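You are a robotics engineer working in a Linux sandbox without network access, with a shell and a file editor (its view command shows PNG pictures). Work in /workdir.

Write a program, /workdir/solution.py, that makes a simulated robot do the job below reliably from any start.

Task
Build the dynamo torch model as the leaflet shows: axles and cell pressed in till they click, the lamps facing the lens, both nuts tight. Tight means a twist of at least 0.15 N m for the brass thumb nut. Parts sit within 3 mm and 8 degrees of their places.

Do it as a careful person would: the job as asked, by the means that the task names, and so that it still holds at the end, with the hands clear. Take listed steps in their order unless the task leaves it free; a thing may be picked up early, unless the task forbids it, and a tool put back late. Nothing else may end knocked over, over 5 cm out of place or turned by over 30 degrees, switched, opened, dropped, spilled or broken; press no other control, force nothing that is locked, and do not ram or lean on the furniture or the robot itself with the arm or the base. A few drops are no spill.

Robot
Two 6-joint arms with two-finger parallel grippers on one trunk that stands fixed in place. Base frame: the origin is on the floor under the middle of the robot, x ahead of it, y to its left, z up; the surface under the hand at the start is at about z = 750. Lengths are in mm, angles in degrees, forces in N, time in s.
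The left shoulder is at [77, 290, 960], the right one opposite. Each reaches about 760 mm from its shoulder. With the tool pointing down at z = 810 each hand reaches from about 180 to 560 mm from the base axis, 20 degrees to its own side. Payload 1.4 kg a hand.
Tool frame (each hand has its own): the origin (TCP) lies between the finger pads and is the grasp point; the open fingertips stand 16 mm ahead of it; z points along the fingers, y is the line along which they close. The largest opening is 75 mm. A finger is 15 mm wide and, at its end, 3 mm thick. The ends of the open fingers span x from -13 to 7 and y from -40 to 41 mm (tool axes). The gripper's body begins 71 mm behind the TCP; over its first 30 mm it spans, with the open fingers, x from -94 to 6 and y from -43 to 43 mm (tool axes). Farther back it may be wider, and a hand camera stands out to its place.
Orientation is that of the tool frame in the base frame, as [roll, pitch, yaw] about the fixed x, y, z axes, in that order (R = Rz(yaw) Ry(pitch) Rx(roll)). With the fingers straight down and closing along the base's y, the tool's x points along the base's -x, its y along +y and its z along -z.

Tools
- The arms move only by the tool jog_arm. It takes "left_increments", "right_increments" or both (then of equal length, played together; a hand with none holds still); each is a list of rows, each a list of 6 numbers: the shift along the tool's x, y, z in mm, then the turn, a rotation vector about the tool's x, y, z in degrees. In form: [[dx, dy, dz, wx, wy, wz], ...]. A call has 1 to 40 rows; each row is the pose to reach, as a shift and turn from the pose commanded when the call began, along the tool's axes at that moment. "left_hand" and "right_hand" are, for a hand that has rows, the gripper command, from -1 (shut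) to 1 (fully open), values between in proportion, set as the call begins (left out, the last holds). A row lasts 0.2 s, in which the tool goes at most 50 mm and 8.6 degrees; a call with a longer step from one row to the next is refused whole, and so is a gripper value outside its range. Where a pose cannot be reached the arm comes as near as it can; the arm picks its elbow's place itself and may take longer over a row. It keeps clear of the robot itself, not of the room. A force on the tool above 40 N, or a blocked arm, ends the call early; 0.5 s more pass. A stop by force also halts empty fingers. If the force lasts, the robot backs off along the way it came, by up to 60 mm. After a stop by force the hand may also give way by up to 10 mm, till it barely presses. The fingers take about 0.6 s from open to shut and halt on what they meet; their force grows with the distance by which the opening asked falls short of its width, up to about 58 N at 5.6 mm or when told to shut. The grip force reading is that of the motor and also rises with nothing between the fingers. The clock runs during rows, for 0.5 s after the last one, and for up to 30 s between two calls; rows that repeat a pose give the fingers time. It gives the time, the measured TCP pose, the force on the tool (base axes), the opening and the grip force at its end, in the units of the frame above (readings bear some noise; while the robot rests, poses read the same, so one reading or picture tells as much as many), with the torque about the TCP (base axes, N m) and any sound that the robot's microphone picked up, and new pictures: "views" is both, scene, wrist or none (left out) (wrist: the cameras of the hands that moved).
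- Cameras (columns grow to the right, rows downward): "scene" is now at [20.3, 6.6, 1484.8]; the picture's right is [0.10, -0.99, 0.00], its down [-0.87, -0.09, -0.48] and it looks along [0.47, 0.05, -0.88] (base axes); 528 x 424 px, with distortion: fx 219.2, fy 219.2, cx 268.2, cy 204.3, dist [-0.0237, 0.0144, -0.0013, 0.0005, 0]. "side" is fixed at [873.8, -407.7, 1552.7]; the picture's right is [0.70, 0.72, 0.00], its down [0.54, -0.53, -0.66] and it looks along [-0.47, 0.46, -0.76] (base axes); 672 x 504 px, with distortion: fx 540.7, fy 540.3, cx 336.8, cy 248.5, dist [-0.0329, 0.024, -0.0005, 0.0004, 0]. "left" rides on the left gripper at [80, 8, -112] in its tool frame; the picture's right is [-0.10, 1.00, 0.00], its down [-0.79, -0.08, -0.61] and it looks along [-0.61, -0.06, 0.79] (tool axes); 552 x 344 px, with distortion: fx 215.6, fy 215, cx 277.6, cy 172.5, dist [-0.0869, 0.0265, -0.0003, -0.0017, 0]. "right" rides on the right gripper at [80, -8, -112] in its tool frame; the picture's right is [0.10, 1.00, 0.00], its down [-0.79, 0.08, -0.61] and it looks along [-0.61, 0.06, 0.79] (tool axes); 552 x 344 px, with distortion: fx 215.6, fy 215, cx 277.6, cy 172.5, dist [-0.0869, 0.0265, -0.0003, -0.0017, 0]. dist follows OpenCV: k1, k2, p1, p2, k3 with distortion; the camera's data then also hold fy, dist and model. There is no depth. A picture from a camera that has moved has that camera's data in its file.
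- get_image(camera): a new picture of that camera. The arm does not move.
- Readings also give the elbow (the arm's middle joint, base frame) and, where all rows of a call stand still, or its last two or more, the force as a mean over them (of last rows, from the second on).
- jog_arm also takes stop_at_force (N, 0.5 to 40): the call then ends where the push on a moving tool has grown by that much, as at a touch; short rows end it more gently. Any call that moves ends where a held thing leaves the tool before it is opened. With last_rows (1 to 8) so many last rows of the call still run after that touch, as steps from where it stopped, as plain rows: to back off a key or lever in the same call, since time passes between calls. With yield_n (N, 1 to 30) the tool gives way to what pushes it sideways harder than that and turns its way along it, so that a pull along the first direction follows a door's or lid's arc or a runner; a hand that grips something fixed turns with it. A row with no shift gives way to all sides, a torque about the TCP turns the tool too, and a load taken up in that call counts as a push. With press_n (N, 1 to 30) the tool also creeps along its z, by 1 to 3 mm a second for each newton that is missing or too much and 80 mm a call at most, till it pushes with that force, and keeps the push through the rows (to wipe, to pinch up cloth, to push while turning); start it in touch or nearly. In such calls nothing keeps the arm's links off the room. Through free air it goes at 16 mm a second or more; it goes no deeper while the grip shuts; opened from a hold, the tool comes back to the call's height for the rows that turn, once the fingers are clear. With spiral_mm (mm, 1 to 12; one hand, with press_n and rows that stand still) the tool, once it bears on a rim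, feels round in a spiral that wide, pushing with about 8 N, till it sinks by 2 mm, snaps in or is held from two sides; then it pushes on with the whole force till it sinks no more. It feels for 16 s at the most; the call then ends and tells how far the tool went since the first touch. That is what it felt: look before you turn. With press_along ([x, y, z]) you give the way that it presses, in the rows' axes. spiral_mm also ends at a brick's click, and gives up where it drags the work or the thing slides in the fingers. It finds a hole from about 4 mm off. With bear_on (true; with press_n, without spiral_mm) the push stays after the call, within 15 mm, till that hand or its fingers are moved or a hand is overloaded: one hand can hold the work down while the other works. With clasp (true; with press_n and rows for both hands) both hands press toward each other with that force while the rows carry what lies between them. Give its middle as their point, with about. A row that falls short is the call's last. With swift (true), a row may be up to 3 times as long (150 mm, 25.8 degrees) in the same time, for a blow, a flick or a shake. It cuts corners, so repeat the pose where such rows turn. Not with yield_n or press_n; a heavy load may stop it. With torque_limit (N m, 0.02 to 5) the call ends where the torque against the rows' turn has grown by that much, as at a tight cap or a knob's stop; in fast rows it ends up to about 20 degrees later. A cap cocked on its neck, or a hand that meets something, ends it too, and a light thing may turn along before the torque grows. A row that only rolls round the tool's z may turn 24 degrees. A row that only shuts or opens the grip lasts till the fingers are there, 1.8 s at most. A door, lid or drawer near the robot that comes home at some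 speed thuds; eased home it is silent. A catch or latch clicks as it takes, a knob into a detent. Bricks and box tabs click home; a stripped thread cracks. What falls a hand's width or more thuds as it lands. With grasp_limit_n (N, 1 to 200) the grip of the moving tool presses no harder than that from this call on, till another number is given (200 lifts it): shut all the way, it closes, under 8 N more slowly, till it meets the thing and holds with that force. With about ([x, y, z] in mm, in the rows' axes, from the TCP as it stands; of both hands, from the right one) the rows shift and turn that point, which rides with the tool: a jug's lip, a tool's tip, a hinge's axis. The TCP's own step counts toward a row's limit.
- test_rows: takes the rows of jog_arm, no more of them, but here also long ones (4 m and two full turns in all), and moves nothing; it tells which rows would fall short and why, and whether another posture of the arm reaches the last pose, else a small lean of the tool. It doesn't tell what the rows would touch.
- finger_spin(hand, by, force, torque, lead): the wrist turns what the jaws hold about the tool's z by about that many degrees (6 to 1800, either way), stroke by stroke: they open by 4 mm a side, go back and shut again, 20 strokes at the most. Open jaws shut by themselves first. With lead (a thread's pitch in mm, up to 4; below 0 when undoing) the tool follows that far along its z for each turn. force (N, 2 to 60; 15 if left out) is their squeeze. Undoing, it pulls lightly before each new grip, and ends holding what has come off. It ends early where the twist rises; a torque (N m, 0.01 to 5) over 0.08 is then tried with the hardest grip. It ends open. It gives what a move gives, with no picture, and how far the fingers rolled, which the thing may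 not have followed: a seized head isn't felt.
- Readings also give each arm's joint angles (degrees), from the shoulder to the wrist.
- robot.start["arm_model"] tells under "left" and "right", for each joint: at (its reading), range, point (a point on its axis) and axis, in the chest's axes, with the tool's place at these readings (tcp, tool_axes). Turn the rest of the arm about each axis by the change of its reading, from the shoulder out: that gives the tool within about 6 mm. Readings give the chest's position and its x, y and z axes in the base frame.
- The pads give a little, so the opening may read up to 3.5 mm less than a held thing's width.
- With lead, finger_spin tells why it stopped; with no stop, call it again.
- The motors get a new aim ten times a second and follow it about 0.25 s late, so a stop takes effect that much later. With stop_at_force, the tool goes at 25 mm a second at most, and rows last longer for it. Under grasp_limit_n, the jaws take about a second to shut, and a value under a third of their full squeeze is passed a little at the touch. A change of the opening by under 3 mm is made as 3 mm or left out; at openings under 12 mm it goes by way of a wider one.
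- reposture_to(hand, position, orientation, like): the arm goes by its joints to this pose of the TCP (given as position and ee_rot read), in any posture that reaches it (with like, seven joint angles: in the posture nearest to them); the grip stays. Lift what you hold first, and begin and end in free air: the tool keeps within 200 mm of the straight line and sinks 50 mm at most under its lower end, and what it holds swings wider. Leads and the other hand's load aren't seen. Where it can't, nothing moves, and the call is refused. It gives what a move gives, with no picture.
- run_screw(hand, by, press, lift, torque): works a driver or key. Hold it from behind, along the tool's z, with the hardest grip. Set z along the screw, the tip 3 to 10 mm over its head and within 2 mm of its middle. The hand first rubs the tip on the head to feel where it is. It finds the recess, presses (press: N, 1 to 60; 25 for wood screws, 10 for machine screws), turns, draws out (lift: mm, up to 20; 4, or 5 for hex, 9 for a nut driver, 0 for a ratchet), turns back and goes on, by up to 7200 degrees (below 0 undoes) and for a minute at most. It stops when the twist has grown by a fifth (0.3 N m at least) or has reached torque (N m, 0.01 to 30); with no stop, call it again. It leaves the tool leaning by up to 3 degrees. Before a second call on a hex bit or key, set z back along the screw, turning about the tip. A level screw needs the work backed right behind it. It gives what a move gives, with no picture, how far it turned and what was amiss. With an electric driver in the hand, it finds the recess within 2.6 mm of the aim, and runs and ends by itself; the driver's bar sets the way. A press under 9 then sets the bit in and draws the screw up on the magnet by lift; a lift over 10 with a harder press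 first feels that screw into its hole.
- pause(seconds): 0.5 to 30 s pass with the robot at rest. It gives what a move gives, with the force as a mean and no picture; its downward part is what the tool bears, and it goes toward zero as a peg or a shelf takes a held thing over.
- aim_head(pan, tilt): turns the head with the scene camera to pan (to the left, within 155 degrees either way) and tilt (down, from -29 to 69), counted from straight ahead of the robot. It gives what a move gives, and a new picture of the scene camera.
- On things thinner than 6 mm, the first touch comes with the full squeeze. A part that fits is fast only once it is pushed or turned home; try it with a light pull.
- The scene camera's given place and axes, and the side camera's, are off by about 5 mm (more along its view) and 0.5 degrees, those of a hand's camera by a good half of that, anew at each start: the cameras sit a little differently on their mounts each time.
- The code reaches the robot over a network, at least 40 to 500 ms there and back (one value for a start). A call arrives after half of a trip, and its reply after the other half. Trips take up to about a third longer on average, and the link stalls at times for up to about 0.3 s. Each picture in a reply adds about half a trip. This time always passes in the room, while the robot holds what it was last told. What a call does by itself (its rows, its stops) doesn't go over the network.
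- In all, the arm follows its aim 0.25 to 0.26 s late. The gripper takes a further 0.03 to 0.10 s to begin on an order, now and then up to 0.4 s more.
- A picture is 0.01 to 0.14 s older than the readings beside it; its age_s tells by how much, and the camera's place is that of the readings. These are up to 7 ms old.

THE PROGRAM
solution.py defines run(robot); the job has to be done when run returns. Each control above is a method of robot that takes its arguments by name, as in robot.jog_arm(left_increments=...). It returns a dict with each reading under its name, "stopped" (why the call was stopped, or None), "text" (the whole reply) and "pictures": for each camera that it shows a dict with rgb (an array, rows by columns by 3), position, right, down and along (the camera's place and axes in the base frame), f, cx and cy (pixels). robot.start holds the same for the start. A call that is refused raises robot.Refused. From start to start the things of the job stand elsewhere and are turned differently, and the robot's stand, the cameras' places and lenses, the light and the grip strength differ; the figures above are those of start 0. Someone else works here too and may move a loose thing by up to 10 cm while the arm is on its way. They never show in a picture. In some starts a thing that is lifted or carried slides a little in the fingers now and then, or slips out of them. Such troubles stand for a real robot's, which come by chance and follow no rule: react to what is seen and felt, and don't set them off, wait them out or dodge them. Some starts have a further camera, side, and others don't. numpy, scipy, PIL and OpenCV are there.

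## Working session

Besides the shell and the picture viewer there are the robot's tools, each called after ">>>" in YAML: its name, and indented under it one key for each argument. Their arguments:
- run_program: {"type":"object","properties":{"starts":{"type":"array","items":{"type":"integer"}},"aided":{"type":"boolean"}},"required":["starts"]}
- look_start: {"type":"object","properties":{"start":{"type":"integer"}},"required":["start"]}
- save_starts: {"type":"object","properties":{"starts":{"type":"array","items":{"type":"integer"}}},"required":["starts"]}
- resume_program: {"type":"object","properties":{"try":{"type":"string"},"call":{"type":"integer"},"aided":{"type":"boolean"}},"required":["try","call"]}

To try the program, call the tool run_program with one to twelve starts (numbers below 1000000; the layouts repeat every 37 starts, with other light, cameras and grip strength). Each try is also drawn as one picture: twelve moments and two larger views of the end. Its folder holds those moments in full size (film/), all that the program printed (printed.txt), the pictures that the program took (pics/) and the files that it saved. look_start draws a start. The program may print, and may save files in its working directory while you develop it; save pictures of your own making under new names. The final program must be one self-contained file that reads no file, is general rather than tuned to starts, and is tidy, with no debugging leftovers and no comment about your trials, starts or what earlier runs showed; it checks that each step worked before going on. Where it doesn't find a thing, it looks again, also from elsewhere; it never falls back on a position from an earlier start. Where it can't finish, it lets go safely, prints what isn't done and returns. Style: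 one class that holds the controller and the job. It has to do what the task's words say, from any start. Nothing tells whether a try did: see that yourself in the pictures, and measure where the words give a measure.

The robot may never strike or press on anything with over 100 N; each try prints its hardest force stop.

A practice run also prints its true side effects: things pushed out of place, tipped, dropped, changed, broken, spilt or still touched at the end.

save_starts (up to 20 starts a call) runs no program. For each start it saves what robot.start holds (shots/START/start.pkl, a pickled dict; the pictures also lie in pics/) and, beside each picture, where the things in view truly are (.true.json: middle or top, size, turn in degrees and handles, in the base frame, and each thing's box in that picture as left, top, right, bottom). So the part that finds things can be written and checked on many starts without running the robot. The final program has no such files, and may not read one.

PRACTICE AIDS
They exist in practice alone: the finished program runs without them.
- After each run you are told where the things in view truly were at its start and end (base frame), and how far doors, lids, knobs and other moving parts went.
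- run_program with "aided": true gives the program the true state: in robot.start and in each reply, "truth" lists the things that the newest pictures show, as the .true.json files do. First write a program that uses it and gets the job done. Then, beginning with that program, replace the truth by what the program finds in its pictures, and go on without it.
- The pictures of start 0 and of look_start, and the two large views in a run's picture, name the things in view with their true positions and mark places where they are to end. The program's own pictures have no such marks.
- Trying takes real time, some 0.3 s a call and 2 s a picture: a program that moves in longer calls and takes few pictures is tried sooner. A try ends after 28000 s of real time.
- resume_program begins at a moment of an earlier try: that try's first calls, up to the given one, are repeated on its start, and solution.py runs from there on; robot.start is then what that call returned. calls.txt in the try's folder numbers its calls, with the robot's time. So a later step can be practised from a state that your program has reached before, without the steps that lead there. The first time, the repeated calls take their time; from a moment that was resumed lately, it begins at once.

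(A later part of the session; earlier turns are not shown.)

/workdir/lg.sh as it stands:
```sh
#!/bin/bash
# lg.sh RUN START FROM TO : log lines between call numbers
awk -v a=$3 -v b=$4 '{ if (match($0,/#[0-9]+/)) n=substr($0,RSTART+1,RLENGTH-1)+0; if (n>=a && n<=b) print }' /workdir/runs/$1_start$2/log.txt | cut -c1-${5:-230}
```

```bash
cd /workdir; cat src/j_job.py
```

```text
    # ------------------------------------------------------------ planning moves

    def rate(self, kind, pose, lift, care=1.0):
        """For each hand and each grip on a part in a pose: its merit, and the variant of the pose that it takes."""
        variants, daring = variants_of(kind, pose), min(self.setbacks, 4)
        merits = np.array([rate_grips(arm, self.maps, kind, variants, lift, care, 0.6 * daring) for arm in self.arms.values()])
        for size in ((2, len(variants), 1), (2, 1, merits.shape[2])):
            merits += self.dice.normal(size=size) * daring / 8
        return Record(pose=pose, merits=merits.max(1), variants=variants, choices=merits.argmax(1))

    def held(self, part):
        """The rating of a part that is in a hand: only that grip will do."""
        start = self.rate(part.kind, part.pose, 50)
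        start.merits[:] = -np.inf
        start.merits[HANDS.index(part.hand), part.way.index] = 2
        return start

    def resting_place(self, kind):
        """A random pose in which a part could be set down on a free patch of the board, if there is room for it."""
        axes = turn(Z * self.dice.uniform(0, 360)) @ self.dice.choice(kind.rests)
        offsets = (kind.points - kind.middle) @ axes.T
        spots = make_grid((7, 0), (150, 360), 10).reshape(-1, 3) - offsets[:, 2].min() * Z
        spots = carry(self.board, spots[(np.abs(spots[:, :2] - (7, 0)) + 0.6 * kind.radius < (160, 368)).all(1)])
        handy = np.min([np.abs(length((spots - arm.chain.points[0])[:, :2]) - 330) for arm in self.arms.values()], 0) < 130
        free = (height_at(self.maps, spots[:, None] + offsets, 8 if kind.radius > 40 else 16) < BOARD_TOP + 1).all(1)
        return frame(self.dice.choice(spots[handy & free]) - axes @ kind.middle, axes) if (handy & free).any() else None

    def stations(self, part, start, seat, direct):
        """The resting places on the least risky way from a start to the seat; none where the direct move is best."""
        kind, poses, rests, best = part.kind, part.stations, [], []
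        for batch in range(12):
            if risk(direct) < 2.7 or np.isinf(start.merits).all():
                break
            poses = poses + [self.resting_place(kind) for _ in range(20)]
            rests, poses = rests + [self.rate(kind, pose, 40) for pose in poses if pose is not None], []
            total, best = safest_way(kind, start, rests, seat, direct)
            if total < 4.5 + 1.5 * batch:
                break
        return best

    def plan(self, step):
        """The next move that brings a part to a step's seat, or to where it can be taken in a better way."""
        kind, options = step.kind, []
        parts = [part for part in self.parts if part.kind is kind and part.step is None]
        for part in [part for part in parts if part.hand] or parts:
            self.map_room(part)
            start = self.held(part) if part.hand else self.rate(kind, part.pose, 50)
            seat = self.rate(kind, self.case @ step.seat, step.travel + 15, 2.2)
            if np.isinf(start.merits).all() and self.setbacks > 1 and kind.round and kind.radius < 20:
                start = self.rate(kind, frame(carry(part.pose, kind.middle) - kind.middle), 50)
                part.level = part.certain = False
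            doubt = 3 * (not part.level) + 3 * part.failures + 9 * (not part.certain)
            options.append((link(kind, start, seat).merit - doubt, part, start, seat))
        for direct, part, start, seat in sorted(options, key=lambda option: -option[0]):
            self.map_room(part)
            rests = self.stations(part, start, seat, direct)
            way = link(kind, start, (rests + [seat])[0])
            way.part, way.seats, part.stations = part, not rests, [rest.pose for rest in rests[1:]]
            self.note("plan", way=way, direct=direct, rests=rests)
            if way.merit > -np.inf:
                return way
        for part in parts:
            part.checked = bool(part.hand)
        raise Setback(f"no way to move the {kind.name}")

    # ------------------------------------------------------------ taking and leaving parts

    def sight(self, part, view):
        """How far a part has to be moved to fit one picture."""
        kind, around = part.kind, self.around(part)
        offsets = make_grid((0, 0), (6, 6), 1).reshape(-1, 3)
        scores = scan([view], kind.shape, part.pose, offsets, around, 1.5) - 0.015 * length(offsets)
        pose = shifted(part.pose, offsets[scores.argmax()])
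        fit = refine([view], kind, pose, around, (3, 3, 0.01, 0.01, 0.01, 0.3 if kind.radius < 50 else 2), (3, 2, 2, 2))
        self.note("sight", part=part, fit=fit, view=view, around=around)
        inspected, part.inspected = part.inspected, False
        if fit.merit < 0.4 and not inspected:
            raise Setback(f"the {kind.name} is no longer where it was")
        return fit.pose @ inverse(part.pose) if fit.merit > 0.3 else np.eye(4)

    def pick(self, way):
        """Takes a part and lifts it; by the robot's stand, which overhangs the table, the hand moves at a slant."""
        hand, part, grips = way.hand, way.part, grips_of(way.part.kind)
        part.width, part.checked, grip = grips.widths[way.index], False, grips.poses[way.index]
        self.map_room()
        self.make_way(hand)
        self.set_jaws(hand, part.width + JAW_ROOM)
        tips, points = carry(way.start @ grip, hand_points(part.width)[0]), carry(part.pose, part.kind.points)
        height = points[:, 2].max() - tips[:, 2].min() + 18
        up = Z + 0.7 * X * (height_at(self.maps, np.vstack([tips, points]), 6).max() > STAND.high[2] - 8)
        self.travel(hand, shifted(way.start @ grip, height * up))
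        part.pose = self.sight(part, self.look(hand)) @ way.start
        tool = part.pose @ grip
        self.glide(hand, shifted(tool, (height - 12) * up))
        self.settle(hand, shifted(tool, (height - 12) * up), 1.2, 5)
        self.glide(hand, tool, stop_at_force=25)
        self.settle(hand, tool)
        slip = gap(inverse(self.tool(hand)) @ part.pose, inverse(grip)) * (1, 0, 1, 0, 1, 0)
        self.set_jaws(hand, 0)
        self.note("closed", way=way)
        if not -4 < self.opening(hand) - part.width < 2:
            self.set_jaws(hand, part.width + JAW_ROOM)
            self.rise(hand, 25, up)
            raise Setback(f"the {part.kind.name} was not caught")
        self.arms[hand].part, part.hand, part.way, part.grip = part, hand, way, nudge(inverse(grip), slip)
        part.checked, part.failures = True, 0
        self.map_room()
        self.rise(hand, 25, up)

    def check_grip(self, hand, view):
        """Measures how the part sits in the fingers, in which it may have slid."""
        part, tool = self.arms[hand].part, self.tool(hand)
        pinch, axes = tool @ frame((0, 0, 10)), np.kron(np.eye(2), tool[:3, :3])
        shape, view.solids = rebased(part.kind.shape, inverse(pinch) @ tool @ part.grip), []

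        def fit_within(play, spans, drop=0):
            spread = axes @ np.diag(np.square(play)) @ axes.T
            spread[5, 5] += 2 * (part.kind is LAMP_BOARD or part.kind is LENS)
            return fit_shape([view], shape, shifted(pinch, -drop * Z), spread, self.solids(), spans, pinch)

        fit = fit_within((1.5, 0.5, 0.3, 0.3, 0.5 if part.level else 4, 0.5), (5, 3, 2, 2))
        slid = max((fit_within((3, 0.5, 3, 0.3, 5, 0.5), (8, 5, 3, 2, 2), drop) for drop in (0, 6)), key=lambda f: f.share)
        self.note("grip", fit=fit, slid=slid, view=view, shape=shape, pinch=pinch)
        if slid.share > fit.share + 0.2:
            fit = slid
        part.grip = inverse(tool) @ fit.pose @ inverse(pinch) @ tool @ part.grip
        view.solids = placed(part.kind.shape, tool @ part.grip)

    def release(self, hand, pose):
        """Lets go of the held part, which rests in a pose, and draws the hand up."""
        arm, part = self.arms[hand], self.arms[hand].part
        self.ease(hand)
        part.pose, part.hand, part.failures, arm.part = pose, None, 0, None
        self.set_jaws(hand, part.width + JAW_ROOM - 2)
        self.map_room()
        self.rise(hand, 45)

    def set_down(self, way):
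        """Stands the held part on the board."""
        hand, part = way.hand, way.part
        self.travel(hand, shifted(way.end @ inverse(part.grip), 20 * Z))
        self.check_grip(hand, self.look(hand))
        if self.sink(hand, way.end, 12)[2] > 10:
            raise Setback(f"the {part.kind.name} could not be set down")
        part.checked = False
        self.release(hand, way.end)

    # ------------------------------------------------------------ feeling a part into its seat

    def offset(self, hand, seat):
        """How far the held part is from a seat."""
        return gap(self.tool(hand) @ self.arms[hand].part.grip, seat)

    def levers(self, hand):
        """The torque on each joint for a newton that pushes the held part up."""
        arm = self.arms[hand]
        tool, points, axes = forward(arm.chain, self.angles(hand))
        return np.cross(axes, (tool @ arm.part.grip)[:3, 3] - points)[:, 2] / 1000

    def load(self, hand):
        """The force with which the strained arm presses the held part down."""
        levers = self.levers(hand)
        return -levers @ self.arms[hand].strain / (levers @ (levers / STIFFNESS))

    def steer(self, hand, step, push=0.0):
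        """Nudges the held part, and presses it down harder by a force."""
        tool, grip = self.tool(hand), self.arms[hand].part.grip
        change = self.change_for(hand, gap(nudge(tool @ grip, step) @ inverse(grip), tool))
        self.turn_motors(hand, change - push * self.levers(hand) / STIFFNESS, rows=2)

    def sink(self, hand, goal, depth=3, force=3.0):
        """Lowers the held part to a depth under a pose, or till it lands with a force; returns how far off it is."""
        after, stuck = self.offset(hand, goal), False
        while after[2] > -depth and not (stuck and self.load(hand) > force + (after[2] > 2.5)):
            before, free = after, self.load(hand) < 1.5
            way = np.clip(before[2] - 7, 2, 6 if free else 2.5)
            if stuck and (before[2] < 2.5 or not free):
                self.steer(hand, 0 * UP_WAY, 0.6 * force)
            else:
                self.steer(hand, -way * UP_WAY - 0.7 * free * before * SIDE_WAYS)
            after = self.offset(hand, goal)
            stuck = before[2] - after[2] < 0.7
            if before[2] - after[2] > 0.6 * way and after[2] > 1:
                self.arms[hand].strain = np.zeros(6)
        self.note("landed", hand=hand)
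        return after

    def slide(self, hand, seat):
        """Pushes the held part down its guide, giving way sideways, till it stops; returns how far off its seat it is."""
        arm, after, stuck = self.arms[hand], self.offset(hand, seat), False
        while after[2] > -7 and not (stuck and self.load(hand) > 3 + 2 * (after[2] > 2)):
            before, angles = after, self.angles(hand)
            lag = gap(*forward(arm.chain, np.array([angles + arm.strain + self.load(hand) * self.levers(hand) / STIFFNESS,
                                                    angles]))[0])
            way = np.clip(before[2] / 2, 2.5, 6 if self.load(hand) < 2 else 2.5) * (not stuck)
            self.steer(hand, -way * UP_WAY - 0.4 * np.r_[lag[:2], 0, before[3:]], 2 * stuck)
            after = self.offset(hand, seat)
            stuck = before[2] - after[2] < 0.7
        self.note("slid", offset=after, hand=hand)
        return after

    def wiggle(self, hand, twist, lift=6, drop=8, width=4.5):
        """Lifts the held part off an edge and lets it down again slowly, swinging it from side to side."""
        self.ease(hand, lift)
        tool, grip = self.tool(hand), self.arms[hand].part.grip
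        swings = [swing * np.r_[way, 0, 0, 0, twist] for way in arc(width, 0, 400, 9) for swing in (1, 1, -1, -1)]
        steps = np.array(swings + [np.zeros(6)]) - np.outer(np.linspace(0, drop, 37), UP_WAY)
        self.send(hand, self.motors_for(hand, [nudge(tool @ grip, step) @ inverse(grip) for step in steps]))

    def correct_grip(self, hand, height):
        """The held part has landed higher than it should: the camera took it for nearer than it is."""
        arm, tool = self.arms[hand], self.tool(hand)
        sight = unit((tool @ arm.part.grip)[:3, 3] - (tool @ arm.mount)[:3, 3])
        shift = -height * (sight * sight[2] + 0.1 * Z) / (sight[2] ** 2 + 0.1)
        arm.part.grip = inverse(tool) @ shifted(tool @ arm.part.grip, shift)

    def misses(self, hand, step):
        """A cloud of the errors that the held part's place may have; they are greatest along the camera's sight."""
        arm, tool = self.arms[hand], self.tool(hand)
        sight = unit((tool @ arm.part.grip)[:3, 3] - (tool @ arm.mount)[:3, 3]) * (1, 1, 0)
        guesses = GUESSES * (1, 1, 0, 0, 0, step.span > 0) * (0.9 + arm.part.failures / 3)
        guesses[:, :3] += np.outer(guesses[:, :3] @ sight, sight)
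        return guesses

    def feel_in(self, hand, seat, lean, step, chance, tries):
        """Feels the held part into its seat: where it lands on the rim, it is lifted and tried at the likeliest place.

        chance tells how likely each error of its place still is. Returns whether the part is home.
        """
        rim, scale = shifted(seat, lean + step.travel * Z), np.array([1, 1, 0, 0, 0, np.radians(step.span)])
        guesses, landings = self.misses(hand, step), 0
        catches = np.exp(-length(guesses[:, None] - guesses) ** 4)
        for count in range(tries):
            aim = guesses[np.argmax(catches @ chance)] / np.maximum(scale, 1e-6)
            miss = self.sink(hand, nudge(rim, aim), force=2.2 if step.rocks else 3.5) + aim
            self.note("peck", offset=miss, aim=aim)
            if miss[2] < (0.6 * count - 1 if step.click else -2.5):
                self.note("engaged", offset=miss, count=count)
                if self.push_home(hand, seat, step):
                    return True
            if miss[2] < 9 and (miss[2] > 0 if step.click else self.offset(hand, rim)[2] > -6):
                landings += 1
                self.correct_grip(hand, miss[2] / landings)
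            chance *= 1 - (0.6 if step.rocks else 0.8) * np.exp(-length(guesses - miss * scale) ** 4)
            self.ease(hand, max(11 - self.offset(hand, rim)[2], 5))
            if miss[2] > 9:
                break
        return False

    def click_in(self, hand, seat):
        """Pushes the held part down, ever harder, till it clicks."""
        seat = shifted(seat, self.offset(hand, seat)[:3] * (1, 1, 0))
        for _ in range(12):
            offset = self.offset(hand, seat)
            if self.clicked or offset[2] < -7 or max(self.load(hand), self.reply[hand + "_wrist_force"][2]) > 29:
                break
            self.steer(hand, -0.3 * offset * SIDE_WAYS, 3.5)
        self.note("clicked", offset=self.offset(hand, seat), hand=hand)
        return self.clicked

    def push_home(self, hand, seat, step):
        """Brings an engaged part to the end of its travel, past ledges and stop pins; tells whether it got there."""
        if step.click:
            return self.click_in(hand, seat)
        height = self.slide(hand, seat)[2]
        for _ in range(5):
            if 3 < height < step.travel - 5:
                self.wiggle(hand, 4 * (step.kind is LEVER))
                height = self.slide(hand, seat)[2]
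        return -6.5 < height <= 3

    def straighten(self, hand, seat):
        """Brings a seated part, with the axle that rocks in its socket, upright."""
        self.ease(hand)
        for _ in range(4):
            offset = self.offset(hand, seat) * SIDE_WAYS
            if length(offset) > 1.2:
                self.steer(hand, -0.8 * offset)

    def check_lean(self, hand, axle):
        """Measures how an axle leans, as it can rock in its socket; returns the shift of its top."""
        views = []
        for _ in range(2):
            view = self.look_at(hand, carry(axle.pose, 54 * Z), 185, views, around=self.around(axle))
            if view is not None:
                before = self.case
                self.check_case(view)
                for earlier in views:
                    move_view(earlier, self.case @ inverse(before))
                views.append(view)
        upright, around = self.case @ axle.step.seat, self.around(axle)
        offsets = make_grid((0, 0), (10, 10), 1).reshape(-1, 3)
        scores = scan(views, AXLE_END, upright, offsets, around, 1.3) - 0.012 * length(offsets)
        guess = nudge(upright, np.r_[0, 0, 0, np.degrees(np.cross(Z, offsets[scores.argmax()]) / 50)])
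        fit = fit_shape(views, AXLE.shape, guess, (0.3, 0.3, 0.01, 2, 2, 0.01), around, (2, 2, 2))
        self.note("lean", fit=fit, views=views, around=around, axle=axle)
        axle.pose = fit.pose
        return (carry(axle.pose, 54 * Z) - carry(upright, 54 * Z)) * (1, 1, 0)

    def insert(self, way, step):
        """Brings the held part over its seat, feels it in and lets go of it."""
        hand, part, place, chance = way.hand, way.part, inverse(self.case) @ way.end, np.ones(len(GUESSES))
        axles = [other.part for other in self.steps[:3] if step.rocks and length(gap(other.seat, step.seat)[:2]) < 1]
        for tries in (2, 2, 2, 2) if step.rocks else (4, 4):
            lean = sum(self.check_lean(hand, axle) for axle in axles) + 0 * Z
            self.travel(hand, shifted(self.case @ place @ inverse(part.grip), (step.travel + 12) * Z))
            view = self.look(hand)
            self.check_grip(hand, view)
            self.check_case(view)
            seat, self.clicked = self.case @ place, False
            if self.feel_in(hand, seat, lean, step, chance, tries):
                break
        else:
            part.failures += 1
            raise Setback(f"the {part.kind.name} did not go in")
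        self.note("pressed", miss=self.offset(hand, seat))
        if step.rocks or step.kind is AXLE:
            self.straighten(hand, shifted(seat, 0.7 * (not step.rocks) * self.offset(hand, seat)[:3]))
            self.note("straight", miss=self.offset(hand, seat))
        for axle in axles:
            axle.pose = self.case @ axle.step.seat
        part.step, step.part = step, part
        self.release(hand, seat)

    def check_seated(self, step):
        """Looks whether a part that was let go sits in its place; one that is seen elsewhere is loose again."""
        part, kind, views = step.part, step.kind, []
        hand, spread = part.way.hand, (0.5, 0.5, 6, 1, 1, 2) if kind is not AXLE else (0.5, 0.5, 4, 3, 3, 2)
        for count in (0, 3):
            for view in self.close_ups(hand, kind, part.pose, self.around(part), count) or [self.look(hand)]:
                before = self.case
                self.check_case(view)
                for earlier in views:
                    move_view(earlier, self.case @ inverse(before))
                views.append(view)
            fit = refine(views, kind, part.pose, self.around(part), spread)
            self.note("verify", part=part, fit=fit, view=views[-1], around=self.around(part))
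            if fit.merit > 0.55 and abs(gap(fit.pose, part.pose)[2]) < 2.5:
                return
        seat, part.step, step.part = part.pose, None, None
        if fit.merit > 0.55 and gap(fit.pose, seat)[2] > 3:
            part.pose = fit.pose
            raise Setback(f"the {kind.name} is not down in its seat")
        self.lose(part)
        self.locate(views)
        if part.pose is not None and length((carry(part.pose, kind.middle) - carry(seat, kind.middle))[:2]) > 5:
            raise Setback(f"the {kind.name} has left its seat")
        part.pose, part.step, part.checked, step.part = seat, step, True, part
        self.map_room()

    # ------------------------------------------------------------ tightening the nuts

    def plan_strokes(self, axis):
        """The hand and its poses, from the start of a stroke to its end, for turning a nut as far as can be at a time."""
        plans = []
        for hand, arm in self.arms.items():
            for pitch in (0, 8, -8, 16, -16, 24, -24, 32):
                grip = frame(11 * Z, turn(Y * pitch) @ DOWN) @ frame((0, 0, 3 - FINGERTIP))
                poses = axis @ frames(np.zeros(3), spin(Z, np.arange(0, -720, -5.0))) @ grip
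                free = np.minimum(*(joint_room(arm.chain, arm.errors, shifted(poses[:72], z * Z)) for z in (0, 30))) > 4
                free &= clearance(self.maps, arm.chain, poses[:72], hand_points(40), TIGHT) > 0
                first, count = longest_run(free)
                plans.append((min(count, 26) + count / 20 - abs(pitch) / 2 - 99 * (count < 8), hand, poses[first:first + count]))
        merit, hand, poses = max(plans, key=lambda plan: plan[0])
        if merit < -50:
            raise Setback("the nut is out of reach")
        return hand, poses

    def swing(self, hand, poses, **options):
        arm = self.arms[hand]
        self.follow(hand, motor_angles(arm.chain, arm.errors, poses), **options)

    def twist(self, hand, axis):
        """The torque with which the hand turns clockwise about an upright axis."""
        lever = (self.tool(hand)[:3, 3] - axis[:3, 3]) / 1000
        return self.reply[hand + "_ft_torque"][2] + np.cross(lever, self.reply[hand + "_wrist_force"])[2]

    def wind_up(self, hand, axis):
        """Turns a nut that has come down on the cover on in small steps; returns the greatest twist that it held."""
        twists = [0.0, 0.0]
        while len(twists) < 22 and min(twists[-2:]) < AIMED_TWIST:
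            tool = self.tool(hand)
            self.turn_motors(hand, self.change_for(hand, gap(nudge(tool, -2 * ROUND_WAY, axis[:3, 3]), tool)), rows=3)
            twists.append(self.twist(hand, axis))
        self.note("twists", twists=twists)
        self.ease(hand)
        return np.minimum(twists[1:], twists[:-1]).max()

    def tighten(self, step):
        """Screws a nut down, stroke by stroke, till it holds the twist."""
        part, place = step.part, shifted(step.seat, -THREAD * Z)
        self.map_room(part)
        hand, poses = self.plan_strokes(self.case @ place)
        poses = inverse(self.case) @ poses
        self.map_room()
        self.make_way(hand)
        self.set_jaws(hand, 38)
        self.travel(hand, shifted(self.case @ poses[0], 30 * Z))
        self.check_case(self.look(hand))
        axis, poses, turned, down, twist = self.case @ place, self.case @ poses, 0, False, 0.0
        self.glide(hand, poses[0], stop_at_force=25)
        while twist < TIGHT_TWIST and turned < 4500:
            self.settle(hand, poses[0], 1.2, 1.5, 4)
            self.set_jaws(hand, 0)
            if not 20 < self.opening(hand) < 27:
                self.set_jaws(hand, 38)
                raise Setback("the nut was not caught")
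            if down:
                twist, down, turned = self.wind_up(hand, axis), False, turned + 300
            else:
                self.swing(hand, shifted(poses, -2 * Z), torque_limit=0.25)
                down, turned = bool(self.reply["stopped"]), turned + 5 * len(poses)
            self.set_jaws(hand, 38)
            if twist < TIGHT_TWIST:
                self.swing(hand, poses[length(turn_of(inverse(self.tool(hand)) @ poses)).argmin()::-1])
        part.pose = axis
        self.rise(hand, 45)
        view = self.look(hand)
        self.check_case(view)
        fit = refine([view], NUT, part.pose, self.around(part), (0.2, 0.2, 4, 0.1, 0.1, 1))
        self.note("verify", part=part, fit=fit, view=view, around=self.around(part))
        if twist < TIGHT_TWIST or fit.merit > 0.55 and gap(fit.pose, part.pose)[2] > 2.5:
            raise Setback("the nut is not tight")
```

```bash
cd /workdir; cat src/i_stock.py src/k_main.py src/g_plan.py
```

```text
    # ------------------------------------------------------------ finding the parts

    def ground(self):
        """The height of what loose parts can lie on."""
        return height_map(placed(BOARD[:1], self.board) + placed(CASE[:2], self.case))

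    def around(self, part, reach=90):
        return near(self.solids(part), carry(part.pose, part.kind.middle), part.kind.radius + reach)

    def missing(self, kind=None):
        return [part for part in self.parts if part.pose is None and (kind is None or part.kind is kind)]

    def nearer_hand(self, point):
        """The hand that reaches a point more easily; the other one gets out of its way."""
        hand = min(HANDS, key=lambda h: length(self.arms[h].chain.points[0] - point))
        self.make_way(hand)
        return hand

    def make_way(self, hand):
        """Parks the other arm."""
        for other in HANDS:
            if other != hand and length(gap(self.park_pose(other), self.tool(other))[:3]) > 30:
                self.travel(other, self.park_pose(other))

    def take_stock(self, views):
        """Finds the missing parts: first those that wait in holders, then the loose ones."""
        for kind, holder in HOLDERS:
            pose = self.board @ holder
            middle = carry(pose, kind.middle)
            if self.missing(kind) and not any(part.pose is not None and length(gap(part.pose, pose)[:2]) < 10
                                              for part in self.parts):
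                fit = refine(nearest_views(views, middle, 4), kind, pose, near(self.solids(), middle, kind.radius + 90),
                             (2, 2, 0.3, 1, 1, 1))
                self.note("holder", kind=kind, fit=fit, pose=pose)
                if fit.merit > DOUBTFUL:
                    self.missing(kind)[0].pose = fit.pose
        self.map_room()
        self.locate(views)
        self.map_room()

    def locate(self, views):
        """Looks for the missing parts in the pictures, and takes a closer look at what is in doubt."""
        ground, furniture = self.ground(), self.furniture()
        grid = carry(self.board, make_grid((15, 8), (219, 450), 3))
        grid[..., 2] = height_at(ground, grid)
        strange, colour = evidence(views, self.solids() + furniture + placed([TABLE], self.board), grid)
        strange *= height_at(height_map(furniture[:-1]), grid) <= TABLE_TOP
        for kind in SEARCH_ORDER:
            for part in self.missing(kind):
                taken = height_map([solid for other in self.parts if other.pose is not None and other.hand is None
                                    for solid in placed(other.kind.shape, other.pose)])
                fits = []
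                for place in likely_places(kind, strange * (height_at(taken, grid, 9) <= TABLE_TOP), colour, grid, 6):
                    fits.append(recognise(views, kind, place, self.solids(), ground))
                    if fits[-1].merit > SURE:
                        break
                fits.sort(key=lambda fit: -fit.merit)
                self.note("found", kind=kind, fits=fits)
                for fit in fits[:3]:
                    if 0.2 < fit.merit <= SURE:
                        fit = self.inspect(kind, fit.pose)
                    if fit.merit > DOUBTFUL:
                        self.adopt(part, fit, fit.level and fit.lead > 1)
                        break

    def adopt(self, part, fit, checked):
        part.pose, part.level, part.certain, part.checked = fit.pose, fit.level, fit.lead > 0.7, checked

    def close_ups(self, hand, kind, pose, around, count, earlier=()):
        """More pictures of a part from close by and from different sides."""
        views, faces = list(earlier), pose[:3, :3] @ kind.marks[0].normal if kind.marks else None
        for _ in range(count):
            for distance in (195, 230, 270, 320):
                view = self.look_at(hand, carry(pose, kind.middle), distance, views, faces, around)
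                if view is not None:
                    views.append(view)
                    break
        return views

    def inspect(self, kind, pose, part=None):
        """The fit of a part in close pictures."""
        middle, ground = carry(pose, kind.middle), self.ground()
        around = near(self.solids(part), middle, kind.radius + 90)
        views = self.close_ups(self.nearer_hand(middle), kind, pose, around, 3)
        fit = measure(views, kind, pose, around, ground)
        if fit.merit < SURE:
            place = np.r_[middle[:2], height_at(ground, middle)]
            fit = max(fit, recognise(views, kind, place, around, ground), key=lambda f: f.merit)
        if fit.merit > DOUBTFUL and fit.lead < 1:
            views = self.close_ups(self.nearer_hand(middle), kind, fit.pose, around, 3, views)
            fit = measure(views, kind, fit.pose, around, ground)
        self.note("inspected", kind=kind, fit=fit, views=views, around=around)
        return fit

    def lose(self, part):
        part.pose, part.last = None, carry(part.pose, part.kind.middle)
        self.map_room()

    def update_stock(self, kind):
        """Makes sure where all parts of a kind are: looks closely, then round the last known place, then everywhere."""
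        for wide in (False, True, None):
            for part in self.parts:
                part.inspected = part.kind is kind and part.pose is not None and not part.checked
                if part.inspected:
                    fit = self.inspect(kind, part.pose, part)
                    self.adopt(part, fit, True)
                    if fit.merit < DOUBTFUL:
                        self.lose(part)
            self.map_room()
            lost, views = [part.last for part in self.missing(kind) if part.last is not None], []
            if not self.missing(kind):
                return
            for hand in HANDS if wide else ():
                self.make_way(hand)
                views += self.survey(hand, self.spots(hand))
            for place in lost if wide is False else ():
                spots = np.vstack([self.spots(hand) for hand in HANDS])
                views += self.survey(self.nearer_hand(place), spots[length((spots - place)[:, :2]) < 125])
            if views:
                self.take_stock(views)
        raise Setback(f"the {kind.name} was not found")

    def move_case(self, pose):
        for part in self.parts:
            if part.step is not None:
                part.pose = pose @ inverse(self.case) @ part.pose
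        self.case = pose

    def check_case(self, view, spans=(6, 4, 3, 2, 2)):
        """Corrects the case's pose by one picture."""
        level = flat(*self.case[:2, 3], BOARD_TOP, heading(self.case[:, 0]))
        shape = CASE + [solid for part in self.parts if part.step is not None
                        for solid in rebased(part.kind.shape, inverse(self.case) @ part.pose)]
        fit = fit_shape([view], shape, level, (spans[0], spans[0], 1, 0.2, 0.2, 2), placed(BOARD, self.board), spans)
        self.note("case", fit=fit, view=view, shape=shape, change=gap(fit.pose, self.case))
        self.case_lost = fit.share < 0.35
        if self.case_lost:
            raise Setback("the case is no longer where it was")
        self.move_case(fit.pose)

    def find_case_again(self):
        """Finds the case with the head camera, and then more exactly with a hand's."""
        self.map_room()
        for hand in HANDS:
            self.travel(hand, self.park_pose(hand))
        pose = self.overview()[0]
        self.move_case(pose @ flat(0, 0, 0, 180) @ frame((0, -24.8, 0)) if pose[:3, 0] @ self.case[:3, 0] < 0 else pose)
        self.map_room()
        middle = carry(self.case, FLOOR * Z)
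        view = self.look_at(self.nearer_hand(middle), middle, 290)
        if view is None:
            raise Setback("the case is out of sight")
        self.check_case(view, (12, 8, 6, 4, 3, 2, 2))
        self.map_room()

    # ------------------------------------------------------------ the job

    def prepare(self):
        self.take_stock(self.get_bearings())

    def fit_part(self, step):
        """Does one step of the leaflet, from whatever state an earlier try has left."""
        if self.case_lost:
            self.find_case_again()
        for _ in range(4):
            if step.part is None:
                if not any(arm.part for arm in self.arms.values()):
                    self.update_stock(step.kind)
                way = self.plan(step)
                if way.part.hand is None:
                    self.pick(way)
                if way.seats:
                    self.insert(way, step)
                else:
                    self.set_down(way)
        if step.part is None:
            raise Setback(f"the {step.kind.name} did not get to its seat")
        self.check_seated(step)
        if step.kind is NUT:
            self.tighten(step)
        step.done = True

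    def draw_back(self):
        """Takes the hands clear of whatever they touch."""
        for hand, arm in self.arms.items():
            if self.tool(hand)[2, 3] < 900:
                self.ease(hand)
                if arm.part is None:
                    self.set_jaws(hand, max(self.opening(hand) + 4, 16))
                self.rise(hand, 30)
        if self.case is not None:
            self.map_room()

    def persist(self, action, *arguments):
        """Tries an action again and again, in ever more varied ways; tells whether it worked."""
        for self.setbacks in range(14):
            try:
                if self.setbacks:
                    self.draw_back()
                action(*arguments)
                return True
            except (Setback, self.robot.Refused) as trouble:
                print(f"Setback: {trouble}")
                self.note("setback", trouble=trouble)
        return False

    def clear_hands(self):
        """Sets down what is still held and parks both arms."""
        for hand, arm in self.arms.items():
            if arm.part is not None:
                self.set_down(self.way_out(arm.part))
        for hand in HANDS if self.case is not None else ():
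            self.travel(hand, self.park_pose(hand))

    def way_out(self, part):
        """The best move that sets a held part down anywhere."""
        poses, start = [self.resting_place(part.kind) for _ in range(40)], self.held(part)
        ways = [link(part.kind, start, self.rate(part.kind, pose, 40)) for pose in poses if pose is not None]
        way = max(ways, key=lambda way: way.merit, default=None)
        if way is None or way.merit == -np.inf:
            raise Setback(f"no room to set the {part.kind.name} down")
        way.part = part
        return way

    def build(self):
        if self.persist(self.prepare):
            for step in self.steps:
                if not self.persist(self.fit_part, step):
                    break
        self.persist(self.clear_hands)
        undone = [step.kind.name for step in self.steps if not step.done]
        print("Not done: " + ", ".join(undone) if undone else "The torch is built.")


# ---------------------------------------------------------------- planning grips

HANDS = ("left", "right")
SPINS = frames(np.zeros(3), spin(Z, np.arange(0, 360, 15)))
JAW_ROOM = 10.0


def spaced(low, high, spacing):
    return np.linspace(low, high, 1 + int(np.ceil((high - low) / spacing)))


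def inside_finger(points, margin):
    """Which points of the tool's frame lie within the outline of a finger's face."""
    far = np.interp(points[..., 2], FINGER_FACE[5:0:-1, 1], FINGER_FACE[5:0:-1, 0])
    return (points[..., 2] < FINGERTIP + margin) & (points[..., 0] < 7 + margin) & (points[..., 0] > far - 1.4 * margin)


def grips_of(kind):
    """All sound ways to pinch a kind of part: the tool's poses in its frame, with their widths and merits."""
    if kind.grips is None:
        found = [grips_on(kind, hold, side, pitch) for hold in kind.holds for side in (0, 180)[:2 - kind.round]
                 for pitch in np.arange(-180, 180, 7.5)]
        kind.grips = Record(**{key: np.concatenate([vars(f)[key] for f in found]) for key in vars(found[0])})
    return kind.grips


def grips_on(kind, hold, side, pitch):
    def inner(low, high, spacing):
        inset = min(0.3 * (high - low), 5)
        return spaced(low + inset, high - inset, spacing)

    roll, x, z, depth = (values.ravel() for values in np.meshgrid(
        (0, -6, 6, -12, 12) if kind is COVER else 0, inner(*hold.across, 15), inner(*hold.heights, 8), (-1, 1, 3, 5.5, 9)))
    axes = turn(Z * side) @ spin(Y, pitch) @ spin(X, roll) @ DOWN
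    poses = frames(np.c_[x, 0 * x, z] + axes[:, :, 2] * (depth - FINGERTIP)[:, None], axes)
    face = np.stack(np.meshgrid(spaced(*hold.across, 2), 0, spaced(*hold.heights, 1)), -1).reshape(-1, 3)
    face = face[::1 + len(face) // 300]
    local = (face - poses[:, None, :3, 3]) @ axes
    patch = (np.abs(local[..., 0]) < 6.5) & (local[..., 2] < FINGERTIP - 1) & (local[..., 2] > -12)
    count = np.maximum(patch.sum(1), 1)
    middle = patch @ face / count[:, None]
    extent = np.sqrt(12 * (patch * length(face - middle[:, None]) ** 2).sum(1) / count)
    arm = length((middle - carry(inverse(hold.pose), kind.middle * (not kind.bore)))[:, :2])
    poses = hold.pose @ poses
    local = (kind.points - poses[:, None, :3, 3]) @ poses[:, :3, :3]
    aside = np.abs(local[..., 1]) - hold.width / 2
    clash = (inside_finger(local, 1.5) & (aside > 1.5) & (aside < 22 + JAW_ROOM)) | (local[..., 2] < -55)
    keep = (extent > 3.5) & ~clash.any(1)
    merit = np.minimum(extent, 16) / 10 + np.minimum(depth, 5) / 15 - arm / 60 - np.abs(roll) / 12
    return Record(poses=poses[keep], widths=np.full(keep.sum(), hold.width), merits=merit[keep])


def variants_of(kind, pose):
    """All poses that look the same as this one."""
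    poses = pose @ np.array(kind.twins)
    if kind.round:
        level = heading(pose[2, :2]) if abs(pose[2, 2]) < 0.99 else 0.0
        poses = (pose @ flat(0, 0, 0, level) @ SPINS[:, None] @ np.array(kind.twins)).reshape(-1, 4, 4)
    return poses


def rate_grips(arm, maps, kind, variants, lift, care, daring):
    """The merit of each grip on each variant of a part's pose; -inf where it is out of reach or has no room.

    care weighs how upright the hand should be; daring is how many millimetres of its margin may be given up.
    """
    grips = grips_of(kind)
    downward = -variants[:, 2, :3] @ grips.poses[:, :3, 2].T
    slanted = np.abs(variants[:, 2, :3] @ grips.poses[:, :3, 1].T)
    which, grip = np.nonzero((downward > 0.2) & (slanted < 0.26))
    tools = variants[which] @ grips.poses[grip]
    room = joint_room(arm.chain, arm.errors, tools)
    room[room > 2] = np.minimum(room[room > 2], joint_room(arm.chain, arm.errors, shifted(tools[room > 2], lift * Z)))
    clear = np.full(len(tools), -np.inf)
    for width in np.unique(grips.widths):
        chosen = (room > 2) & (grips.widths[grip] == width)
        if chosen.any():
            hand = hand_points(width + JAW_ROOM, swept=JAW_ROOM)
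            clear[chosen] = clearance(maps, arm.chain, tools[chosen], hand, TIGHT) + daring
    pitch = np.degrees(np.arccos(np.clip(downward[which, grip], -1, 1)))
    grazing = np.clip(0.75 - tools[:, 2, :3] @ unit(arm.mount[:3, 3]), 0, 0.6)
    merit = (np.minimum(room, 16) / 10 + np.minimum(clear, 4) / 6 - care * (pitch / 50) ** 2 - 3 * slanted[which, grip]
             - 2 * grazing)
    merits = np.full(downward.shape, -np.inf)
    merits[which, grip] = np.where(clear > 0, merit, -np.inf)
    return merits


def link(kind, start, end):
    """The best single move of a part between two rated poses: its hand, its grip and the poses that go with them."""
    merits = start.merits + grips_of(kind).merits + end.merits
    best = np.unravel_index(merits.argmax(), merits.shape)
    return Record(merit=merits[best], hand=HANDS[best[0]], index=best[1], start=start.variants[start.choices[best]],
                  end=end.variants[end.choices[best]])


def risk(merit):
    return 1.3 + np.exp((3.7 - merit) / 1.5)


def safest_way(kind, start, rests, seat, direct):
    """The least total risk from a start to a seat, and the resting places on the way; direct is the merit of none."""
    table = np.array([stop.merits.ravel() for stop in (start, *rests, seat)], np.float32)
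    risks = risk(np.array([(table + row + np.tile(grips_of(kind).merits, 2)).max(1) for row in table]))
    risks[0, -1] = risks[-1, 0] = risk(direct)
    totals, before = dijkstra(np.minimum(risks, 1e6), indices=0, return_predecessors=True)
    way, stop = [], before[-1]
    while stop > 0:
        way, stop = [rests[stop - 1]] + way, before[stop]
    return totals[-1], way


def longest_run(flags):
    """The first index and the length of the longest run of true values round a ring."""
    edges = np.flatnonzero(np.diff(np.r_[0, flags, flags, 0].astype(int)))
    firsts, counts = np.r_[edges[::2], 0], np.r_[edges[1::2] - edges[::2], 0]
    return firsts[counts.argmax()], counts.max()
```

```bash
cd /workdir; head -30 runs/046_start23/log.txt | cut -c1-250; ls -la runs/046_start23/ | head -20; echo; ./lg.sh 046 0 425 490
```

```text
END #2 t5 cpu2 rss166
02:27 #2 t5 cpu2 STEP 0 axle try 0
#2 PLAN axle right RELAY1 (direct 1.5) merit 4.3 w8 pitch 30 -> 30 tcp [-5.  0. 43.] from [598. -71. 760.] to [423. -36. 760.] cpu 4.0
   #5 sight m1.02 [-0.7  0.8 -0.  -0.   0.   0. ] [([587.0, -70.0, 787.0], 0), ([587.0, -125.0, 787.0], 0)]
   #8 closed 6.8 54.1
   #11 grip 0.65 n13 [-1.7 -0.  -0.   0.   0.  -0. ] slid 0.76 [ 0.6  0.1 -1.9 -0.   4.1  0. ]
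   #30 inspected axle m0.89 [423. -34. 787.] t0 flat
#30 PLAN axle left SEAT merit 6.5 w8 pitch 0 -> 0 tcp [-0.  0. 16.] from [423. -34. 814.] to [485. 216. 832.] cpu 1.2
   #34 sight m1.29 [ 1.  -0.7 -0.  -0.  -0.  -0. ] [([412.0, -35.0, 787.0], 0)]
   #42 closed 6.6 54.3
   #45 grip 0.68 n12 [-1.7 -0.1 -0.1 -0.   0.2  0. ] slid 0.70 
    peck aim [ 0.  -0.1  0. ] at [-0.1 -0.8 -3.1 -0. ] (2.0, 1.9, 54)
    ENGAGED 0
   #57 jog_arm t136 {} | heard: snap
    clicked [ 0.1 -0.4 -1.3 -0.4  0.1 -0. ] [0.4, -0.4, 11.2] load 10.1
   #57 pressed [ 0.  -1.2 -1.3 -0.4  0.1 -0. ] (2.0, 1.9, 54)
    straight [ 0.5 -0.4 -0.3 -0.2 -0.  -0.1]
   #62 verify m1.27 [-0.1 -0.5 -0.8  0.9 -0.2  0. ] [([471.0, 215.0, 805.0], 1)]
02:29 #62 t141 cpu9 STEP 1 axle try 0
#62 PLAN axle right RELAY1 (direct 2.8) merit 5.2 w8 pitch 15 -> 15 tcp [-3.  0. 10.] from [ 597. -180.  814.] to [363. -15. 814.] cpu 3.5
   #66 sight m1.11 [ 1.8 -0.4 -0.   0.   0.  -0. ] [([587.0, -125.0, 787.0], 0)]
   #71 closed 6.6 53.6
   #74 grip 0.67 n9 [ 0.3  0.5 -0.   0.1  0.   0. ] slid 0.71 
   #93 inspected axle m0.93 [363. -15. 787.] t180 flat
#93 PLAN axle left SEAT merit 6.5 w8 pitch 0 -> 0 tcp [-0.  0.  2.] from [363. -15. 814.] to [499. 163. 832.] cpu 0.7
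   #97 sight m1.01 [ 1.4 -0.3  0.  -0.   0.   0. ] []
   #105 closed 6.6 54.0
   #108 grip 0.80 n17 [ 0.5  0.2  0.  -0.  -0.1 -0. ] slid 0.82 
    peck aim [-0.  -0.1  0. ] at [ 0.2 -0.  -3.1  0.2] (1.8, 0.4, 116)
    ENGAGED 0
total 3692
drwxr-xr-x   6 agent agent    4096 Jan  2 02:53 .
drwxr-xr-x 102 agent agent    4096 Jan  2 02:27 ..
-rw-r--r--   1 agent agent 2308851 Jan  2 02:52 calls.pkl
-rw-r--r--   1 agent agent   17242 Jan  1  1970 calls.txt
drwxr-xr-x   2 agent agent    4096 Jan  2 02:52 dbg
drwxr-xr-x   2 agent agent    4096 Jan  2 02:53 film
-rw-r--r--   1 agent agent 1333220 Jan  1  1970 film.png
-rw-r--r--   1 agent agent   11056 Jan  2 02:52 log.txt
drwxr-xr-x   2 agent agent   12288 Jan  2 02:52 pics
-rw-r--r--   1 agent agent      40 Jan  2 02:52 printed.txt
-rw-r--r--   1 agent agent   54146 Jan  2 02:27 probe.pkl
-rw-r--r--   1 agent agent    1218 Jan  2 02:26 solution.py
drwxr-xr-x   2 agent agent    4096 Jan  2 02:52 st

#445 SETBACK the flywheel did not go in
03:06 #447 t771 cpu21 STEP 6 flywheel try 1
#447 PLAN flywheel left RELAY1 (direct 1.8) merit 5.1 w54 pitch 23 -> 22 tcp [-5.  0. -8.] from [630. 305. 771.] to [350. 286. 772.] cpu 1.6
   #449 grip 0.53 n75 [-1.7 -0.   0.1 -0.   0.  -0. ] slid 0.92 [-5.4 -0.6  9.4 -0.   0.  -0. ]
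   #466 inspected flywheel m0.99 [350. 283. 766.] t180 flat
#466 PLAN flywheel left SEAT merit 5.8 w54 pitch 0 -> 0 tcp [-0.  0. -9.] from [350. 283. 772.] to [484. 113. 809.] cpu 0.1
   #469 sight m1.17 [ 1.2 -0.   0.  -0.  -0.  -0. ] [([353.0, 281.0, 766.0], 0)]
   #476 closed 52.9 58.2
   #479 case 0.18 [-2.3 -0.5  1.4  0.2  0.1  0.2]
#479 SETBACK the case is no longer where it was
03:07 #479 t825 cpu25 STEP 6 flywheel try 2
#484 PLAN flywheel left SEAT merit 5.2 w54 pitch 0 -> 0 tcp [-0.  0. -9.] from [351. 283. 772.] to [473. 115. 810.] cpu 0.2
   #488 lean 0.58 [-0.82 -3.76] tilt 4.1 []
   #490 grip 0.88 n126 [ 0.6 -0.3 -0.1 -0.  -0.1  0. ] slid 0.88 
    peck aim [-0.  -0.1  0. ] at [-0.3 -0.  -3.7 -0.1] (-0.1, -0.1, 497)
    ENGAGED 0
Traceback (most recent call last):
  File "<string>", line 74, in guarded
  File "<string>", line 101, in job
  File "<string>", line 94, in attempt
  File "<string>", line 36, in fit_part
  File "/workdir/core.py", line 2199, in fit_part
    self.insert(way, step)
    ~~~~~~~~~~~^^^^^^^^^^^
  File "<string>", line 37, in insert
  File "/workdir/core.py", line 2068, in insert
    if self.feel_in(hand, seat, lean, step, chance, tries):
       ~~~~~~~~~~~~^^^^^^^^^^^^^^^^^^^^^^^^^^^^^^^^^^^^^^^
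  File "/workdir/core.py", line 1996, in feel_in
    if self.push_home(hand, seat, step):
       ~~~~~~~~~~~~~~^^^^^^^^^^^^^^^^^^
  File "/workdir/core.py", line 2022, in push_home
    height = self.slide(hand, seat)[2]
             ~~~~~~~~~~^^^^^^^^^^^^
  File "/workdir/core.py", line 1953, in slide
    self.steer(hand, -way * UP_WAY - 0.4 * np.r_[lag[:2], 0, before[3:]], 2 * stuck)
    ~~~~~~~~~~^^^^^^^^^^^^^^^^^^^^^^^^^^^^^^^^^^^^^^^^^^^^^^^^^^^^^^^^^^^^^^^^^^^^^^
  File "/workdir/core.py", line 1926, in steer
    self.turn_motors(hand, change - push * self.levers(hand) / STIFFNESS, rows=2)
    ~~~~~~~~~~~~~~~~^^^^^^^^^^^^^^^^^^^^^^^^^^^^^^^^^^^^^^^^^^^^^^^^^^^^^^^^^^^^^
  File "/workdir/core.py", line 1445, in turn_motors
    self.send(hand, path[1:])
    ~~~~~~~~~^^^^^^^^^^^^^^^^
  File "/workdir/core.py", line 1339, in send
    self.reply = self.robot.jog_arm(**{hand + "_increments": rows.round(3).tolist()}, **options)
                 ~~~~~~~~~~~~~~~~~~^^^^^^^^^^^^^^^^^^^^^^^^^^^^^^^^^^^^^^^^^^^^^^^^^^^^^^^^^^^^^
  File "<string>", line 13, in call
KeyboardInterrupt: wall cap
```

```bash
cd /workdir; ./lg.sh 046 4 440 520; cat src/g_parts.py | sed -n 1,237p | grep -n -i -A22 "LEAFLET =" | head -60
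```

```text
   #445 lean 0.77 [ 0.87 -3.21] tilt 3.6 [4]
   #447 grip 0.89 n132 [-0.  -0.   0.   0.   0.2  0. ] slid 0.90 
    peck aim [-0.9  0.6  0. ] at [-0.9  0.6 -4.5  0.2] (-1.0, -0.1, 455)
    ENGAGED 0
    slid [-0.7 -3.2  9.8 -0.5 -0.1  0.2] [1.2, 0.6, 5.8] load 5.3
    slid [-0.4 -2.9  8.5 -1.  -0.6  0.7] [1.5, 0.7, 8.3] load 7.1
    slid [-1.4 -2.8  9.2 -0.9 -0.9  0.7] [-0.3, 3.3, 3.2] load 5.4
    slid [-3.3 -3.8  9.6 -0.9 -0.8  0.3] [0.2, 0.4, 4.8] load 6.8
    slid [-5.  -4.2 10.  -0.4 -0.3  0.1] [0.1, 4.0, 6.1] load 7.2
    slid [-5.  -3.7 11.4 -0.6 -0.9  0.2] [2.7, -0.1, 1.8] load 5.4
    peck aim [-0.9  0.6  0. ] at [0.8 2.  0.7 0.1] (3.0, 2.2, 502)
#503 SETBACK the flywheel did not go in
03:08 #505 t866 cpu25 STEP 6 flywheel try 1
#505 PLAN flywheel left RELAY1 (direct 2.1) merit 5.3 w54 pitch 15 -> 15 tcp [-3.  0. -9.] from [613. 236. 772.] to [438. 393. 772.] cpu 1.6
   #507 grip 0.88 n129 [-0.2 -0.1 -0.   0.  -0.1 -0. ] slid 0.88 
Traceback (most recent call last):
  File "<string>", line 74, in guarded
  File "<string>", line 101, in job
  File "<string>", line 94, in attempt
  File "<string>", line 36, in fit_part
  File "/workdir/core.py", line 2201, in fit_part
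    self.set_down(way)
    ~~~~~~~~~~~~~^^^^^
  File "/workdir/core.py", line 1900, in set_down
    if self.sink(hand, way.end, 12)[2] > 10:
       ~~~~~~~~~^^^^^^^^^^^^^^^^^^^
  File "/workdir/core.py", line 1935, in sink
    self.steer(hand, 0 * UP_WAY, 0.6 * force)
    ~~~~~~~~~~^^^^^^^^^^^^^^^^^^^^^^^^^^^^^^^
  File "/workdir/core.py", line 1926, in steer
    self.turn_motors(hand, change - push * self.levers(hand) / STIFFNESS, rows=2)
    ~~~~~~~~~~~~~~~~^^^^^^^^^^^^^^^^^^^^^^^^^^^^^^^^^^^^^^^^^^^^^^^^^^^^^^^^^^^^^
  File "/workdir/core.py", line 1445, in turn_motors
    self.send(hand, path[1:])
    ~~~~~~~~~^^^^^^^^^^^^^^^^
  File "/workdir/core.py", line 1339, in send
    self.reply = self.robot.jog_arm(**{hand + "_increments": rows.round(3).tolist()}, **options)
                 ~~~~~~~~~~~~~~~~~~^^^^^^^^^^^^^^^^^^^^^^^^^^^^^^^^^^^^^^^^^^^^^^^^^^^^^^^^^^^^^
  File "<string>", line 13, in call
KeyboardInterrupt: wall cap

END #516 t886 cpu27 rss225
```

```bash
cd /workdir; ./lg.sh 046 0 340 446 200; echo ======; ./lg.sh 046 4 370 446 200
```

```text
   #396 lean 0.73 [-2.64  0.7 ] tilt 2.8 []
   #398 grip 0.77 n112 [-0.6 -0.1  0.3 -0.   0.1 -0. ] slid 0.91 [-1.5 -0.2  2.5  0.   0.1 -0. ]
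    peck aim [0.  0.6 0. ] at [ 0.2  0.4 -3.4 -0.1] (-0.3, 0.7, 406)
    ENGAGED 0
    slid [-4.3 -0.1 19.6 -0.9 -0.6  0.5] [-1.7, 1.9, 9.2] load 6.6
    slid [-5.5  0.4 17.6 -0.8 -0.2 -0. ] [-2.7, 5.5, 6.2] load 6.2
    slid [-5.9 -1.1 20.2 -0.6 -0.3  0.1] [0.4, 2.3, 2.5] load 5.0
    slid [-7.1 -3.4 20.8 -0.5 -0.2  0.1] [-0.1, 2.7, 5.0] load 6.8
    slid [-7.5 -3.  21.1 -0.4 -0.9  0.5] [-1.5, 5.4, 3.8] load 5.7
    slid [-8.5 -3.8 22.6 -0.2 -1.3  0.2] [1.6, 0.8, 1.5] load 6.1
    peck aim [ 0.6 -1.   0. ] at [-13.3  -2.3  -7.3   0.2] (-8.5, 0.0, 443)
    ENGAGED 1
    slid [-12.8  -6.9  43.9  -0.9  -0.5  -0.1] [0.9, -0.6, -0.6] load 5.1
#445 SETBACK the flywheel did not go in
======
   #419 lean 0.76 [-2.57 -1.99] tilt 3.4 [5]
   #421 grip 0.91 n131 [ 0.2 -0.  -0.1  0.   0.1  0. ] slid 0.91 
    peck aim [-0.7  0.5  0. ] at [ 0.9  0.1 -0.6  0.1] (3.1, 3.4, 430)
    peck aim [-0.8  0.5 -0. ] at [ 0.5 -0.4  0.4  0.1] (3.1, 3.0, 440)
   #445 lean 0.77 [ 0.87 -3.21] tilt 3.6 [4]
```

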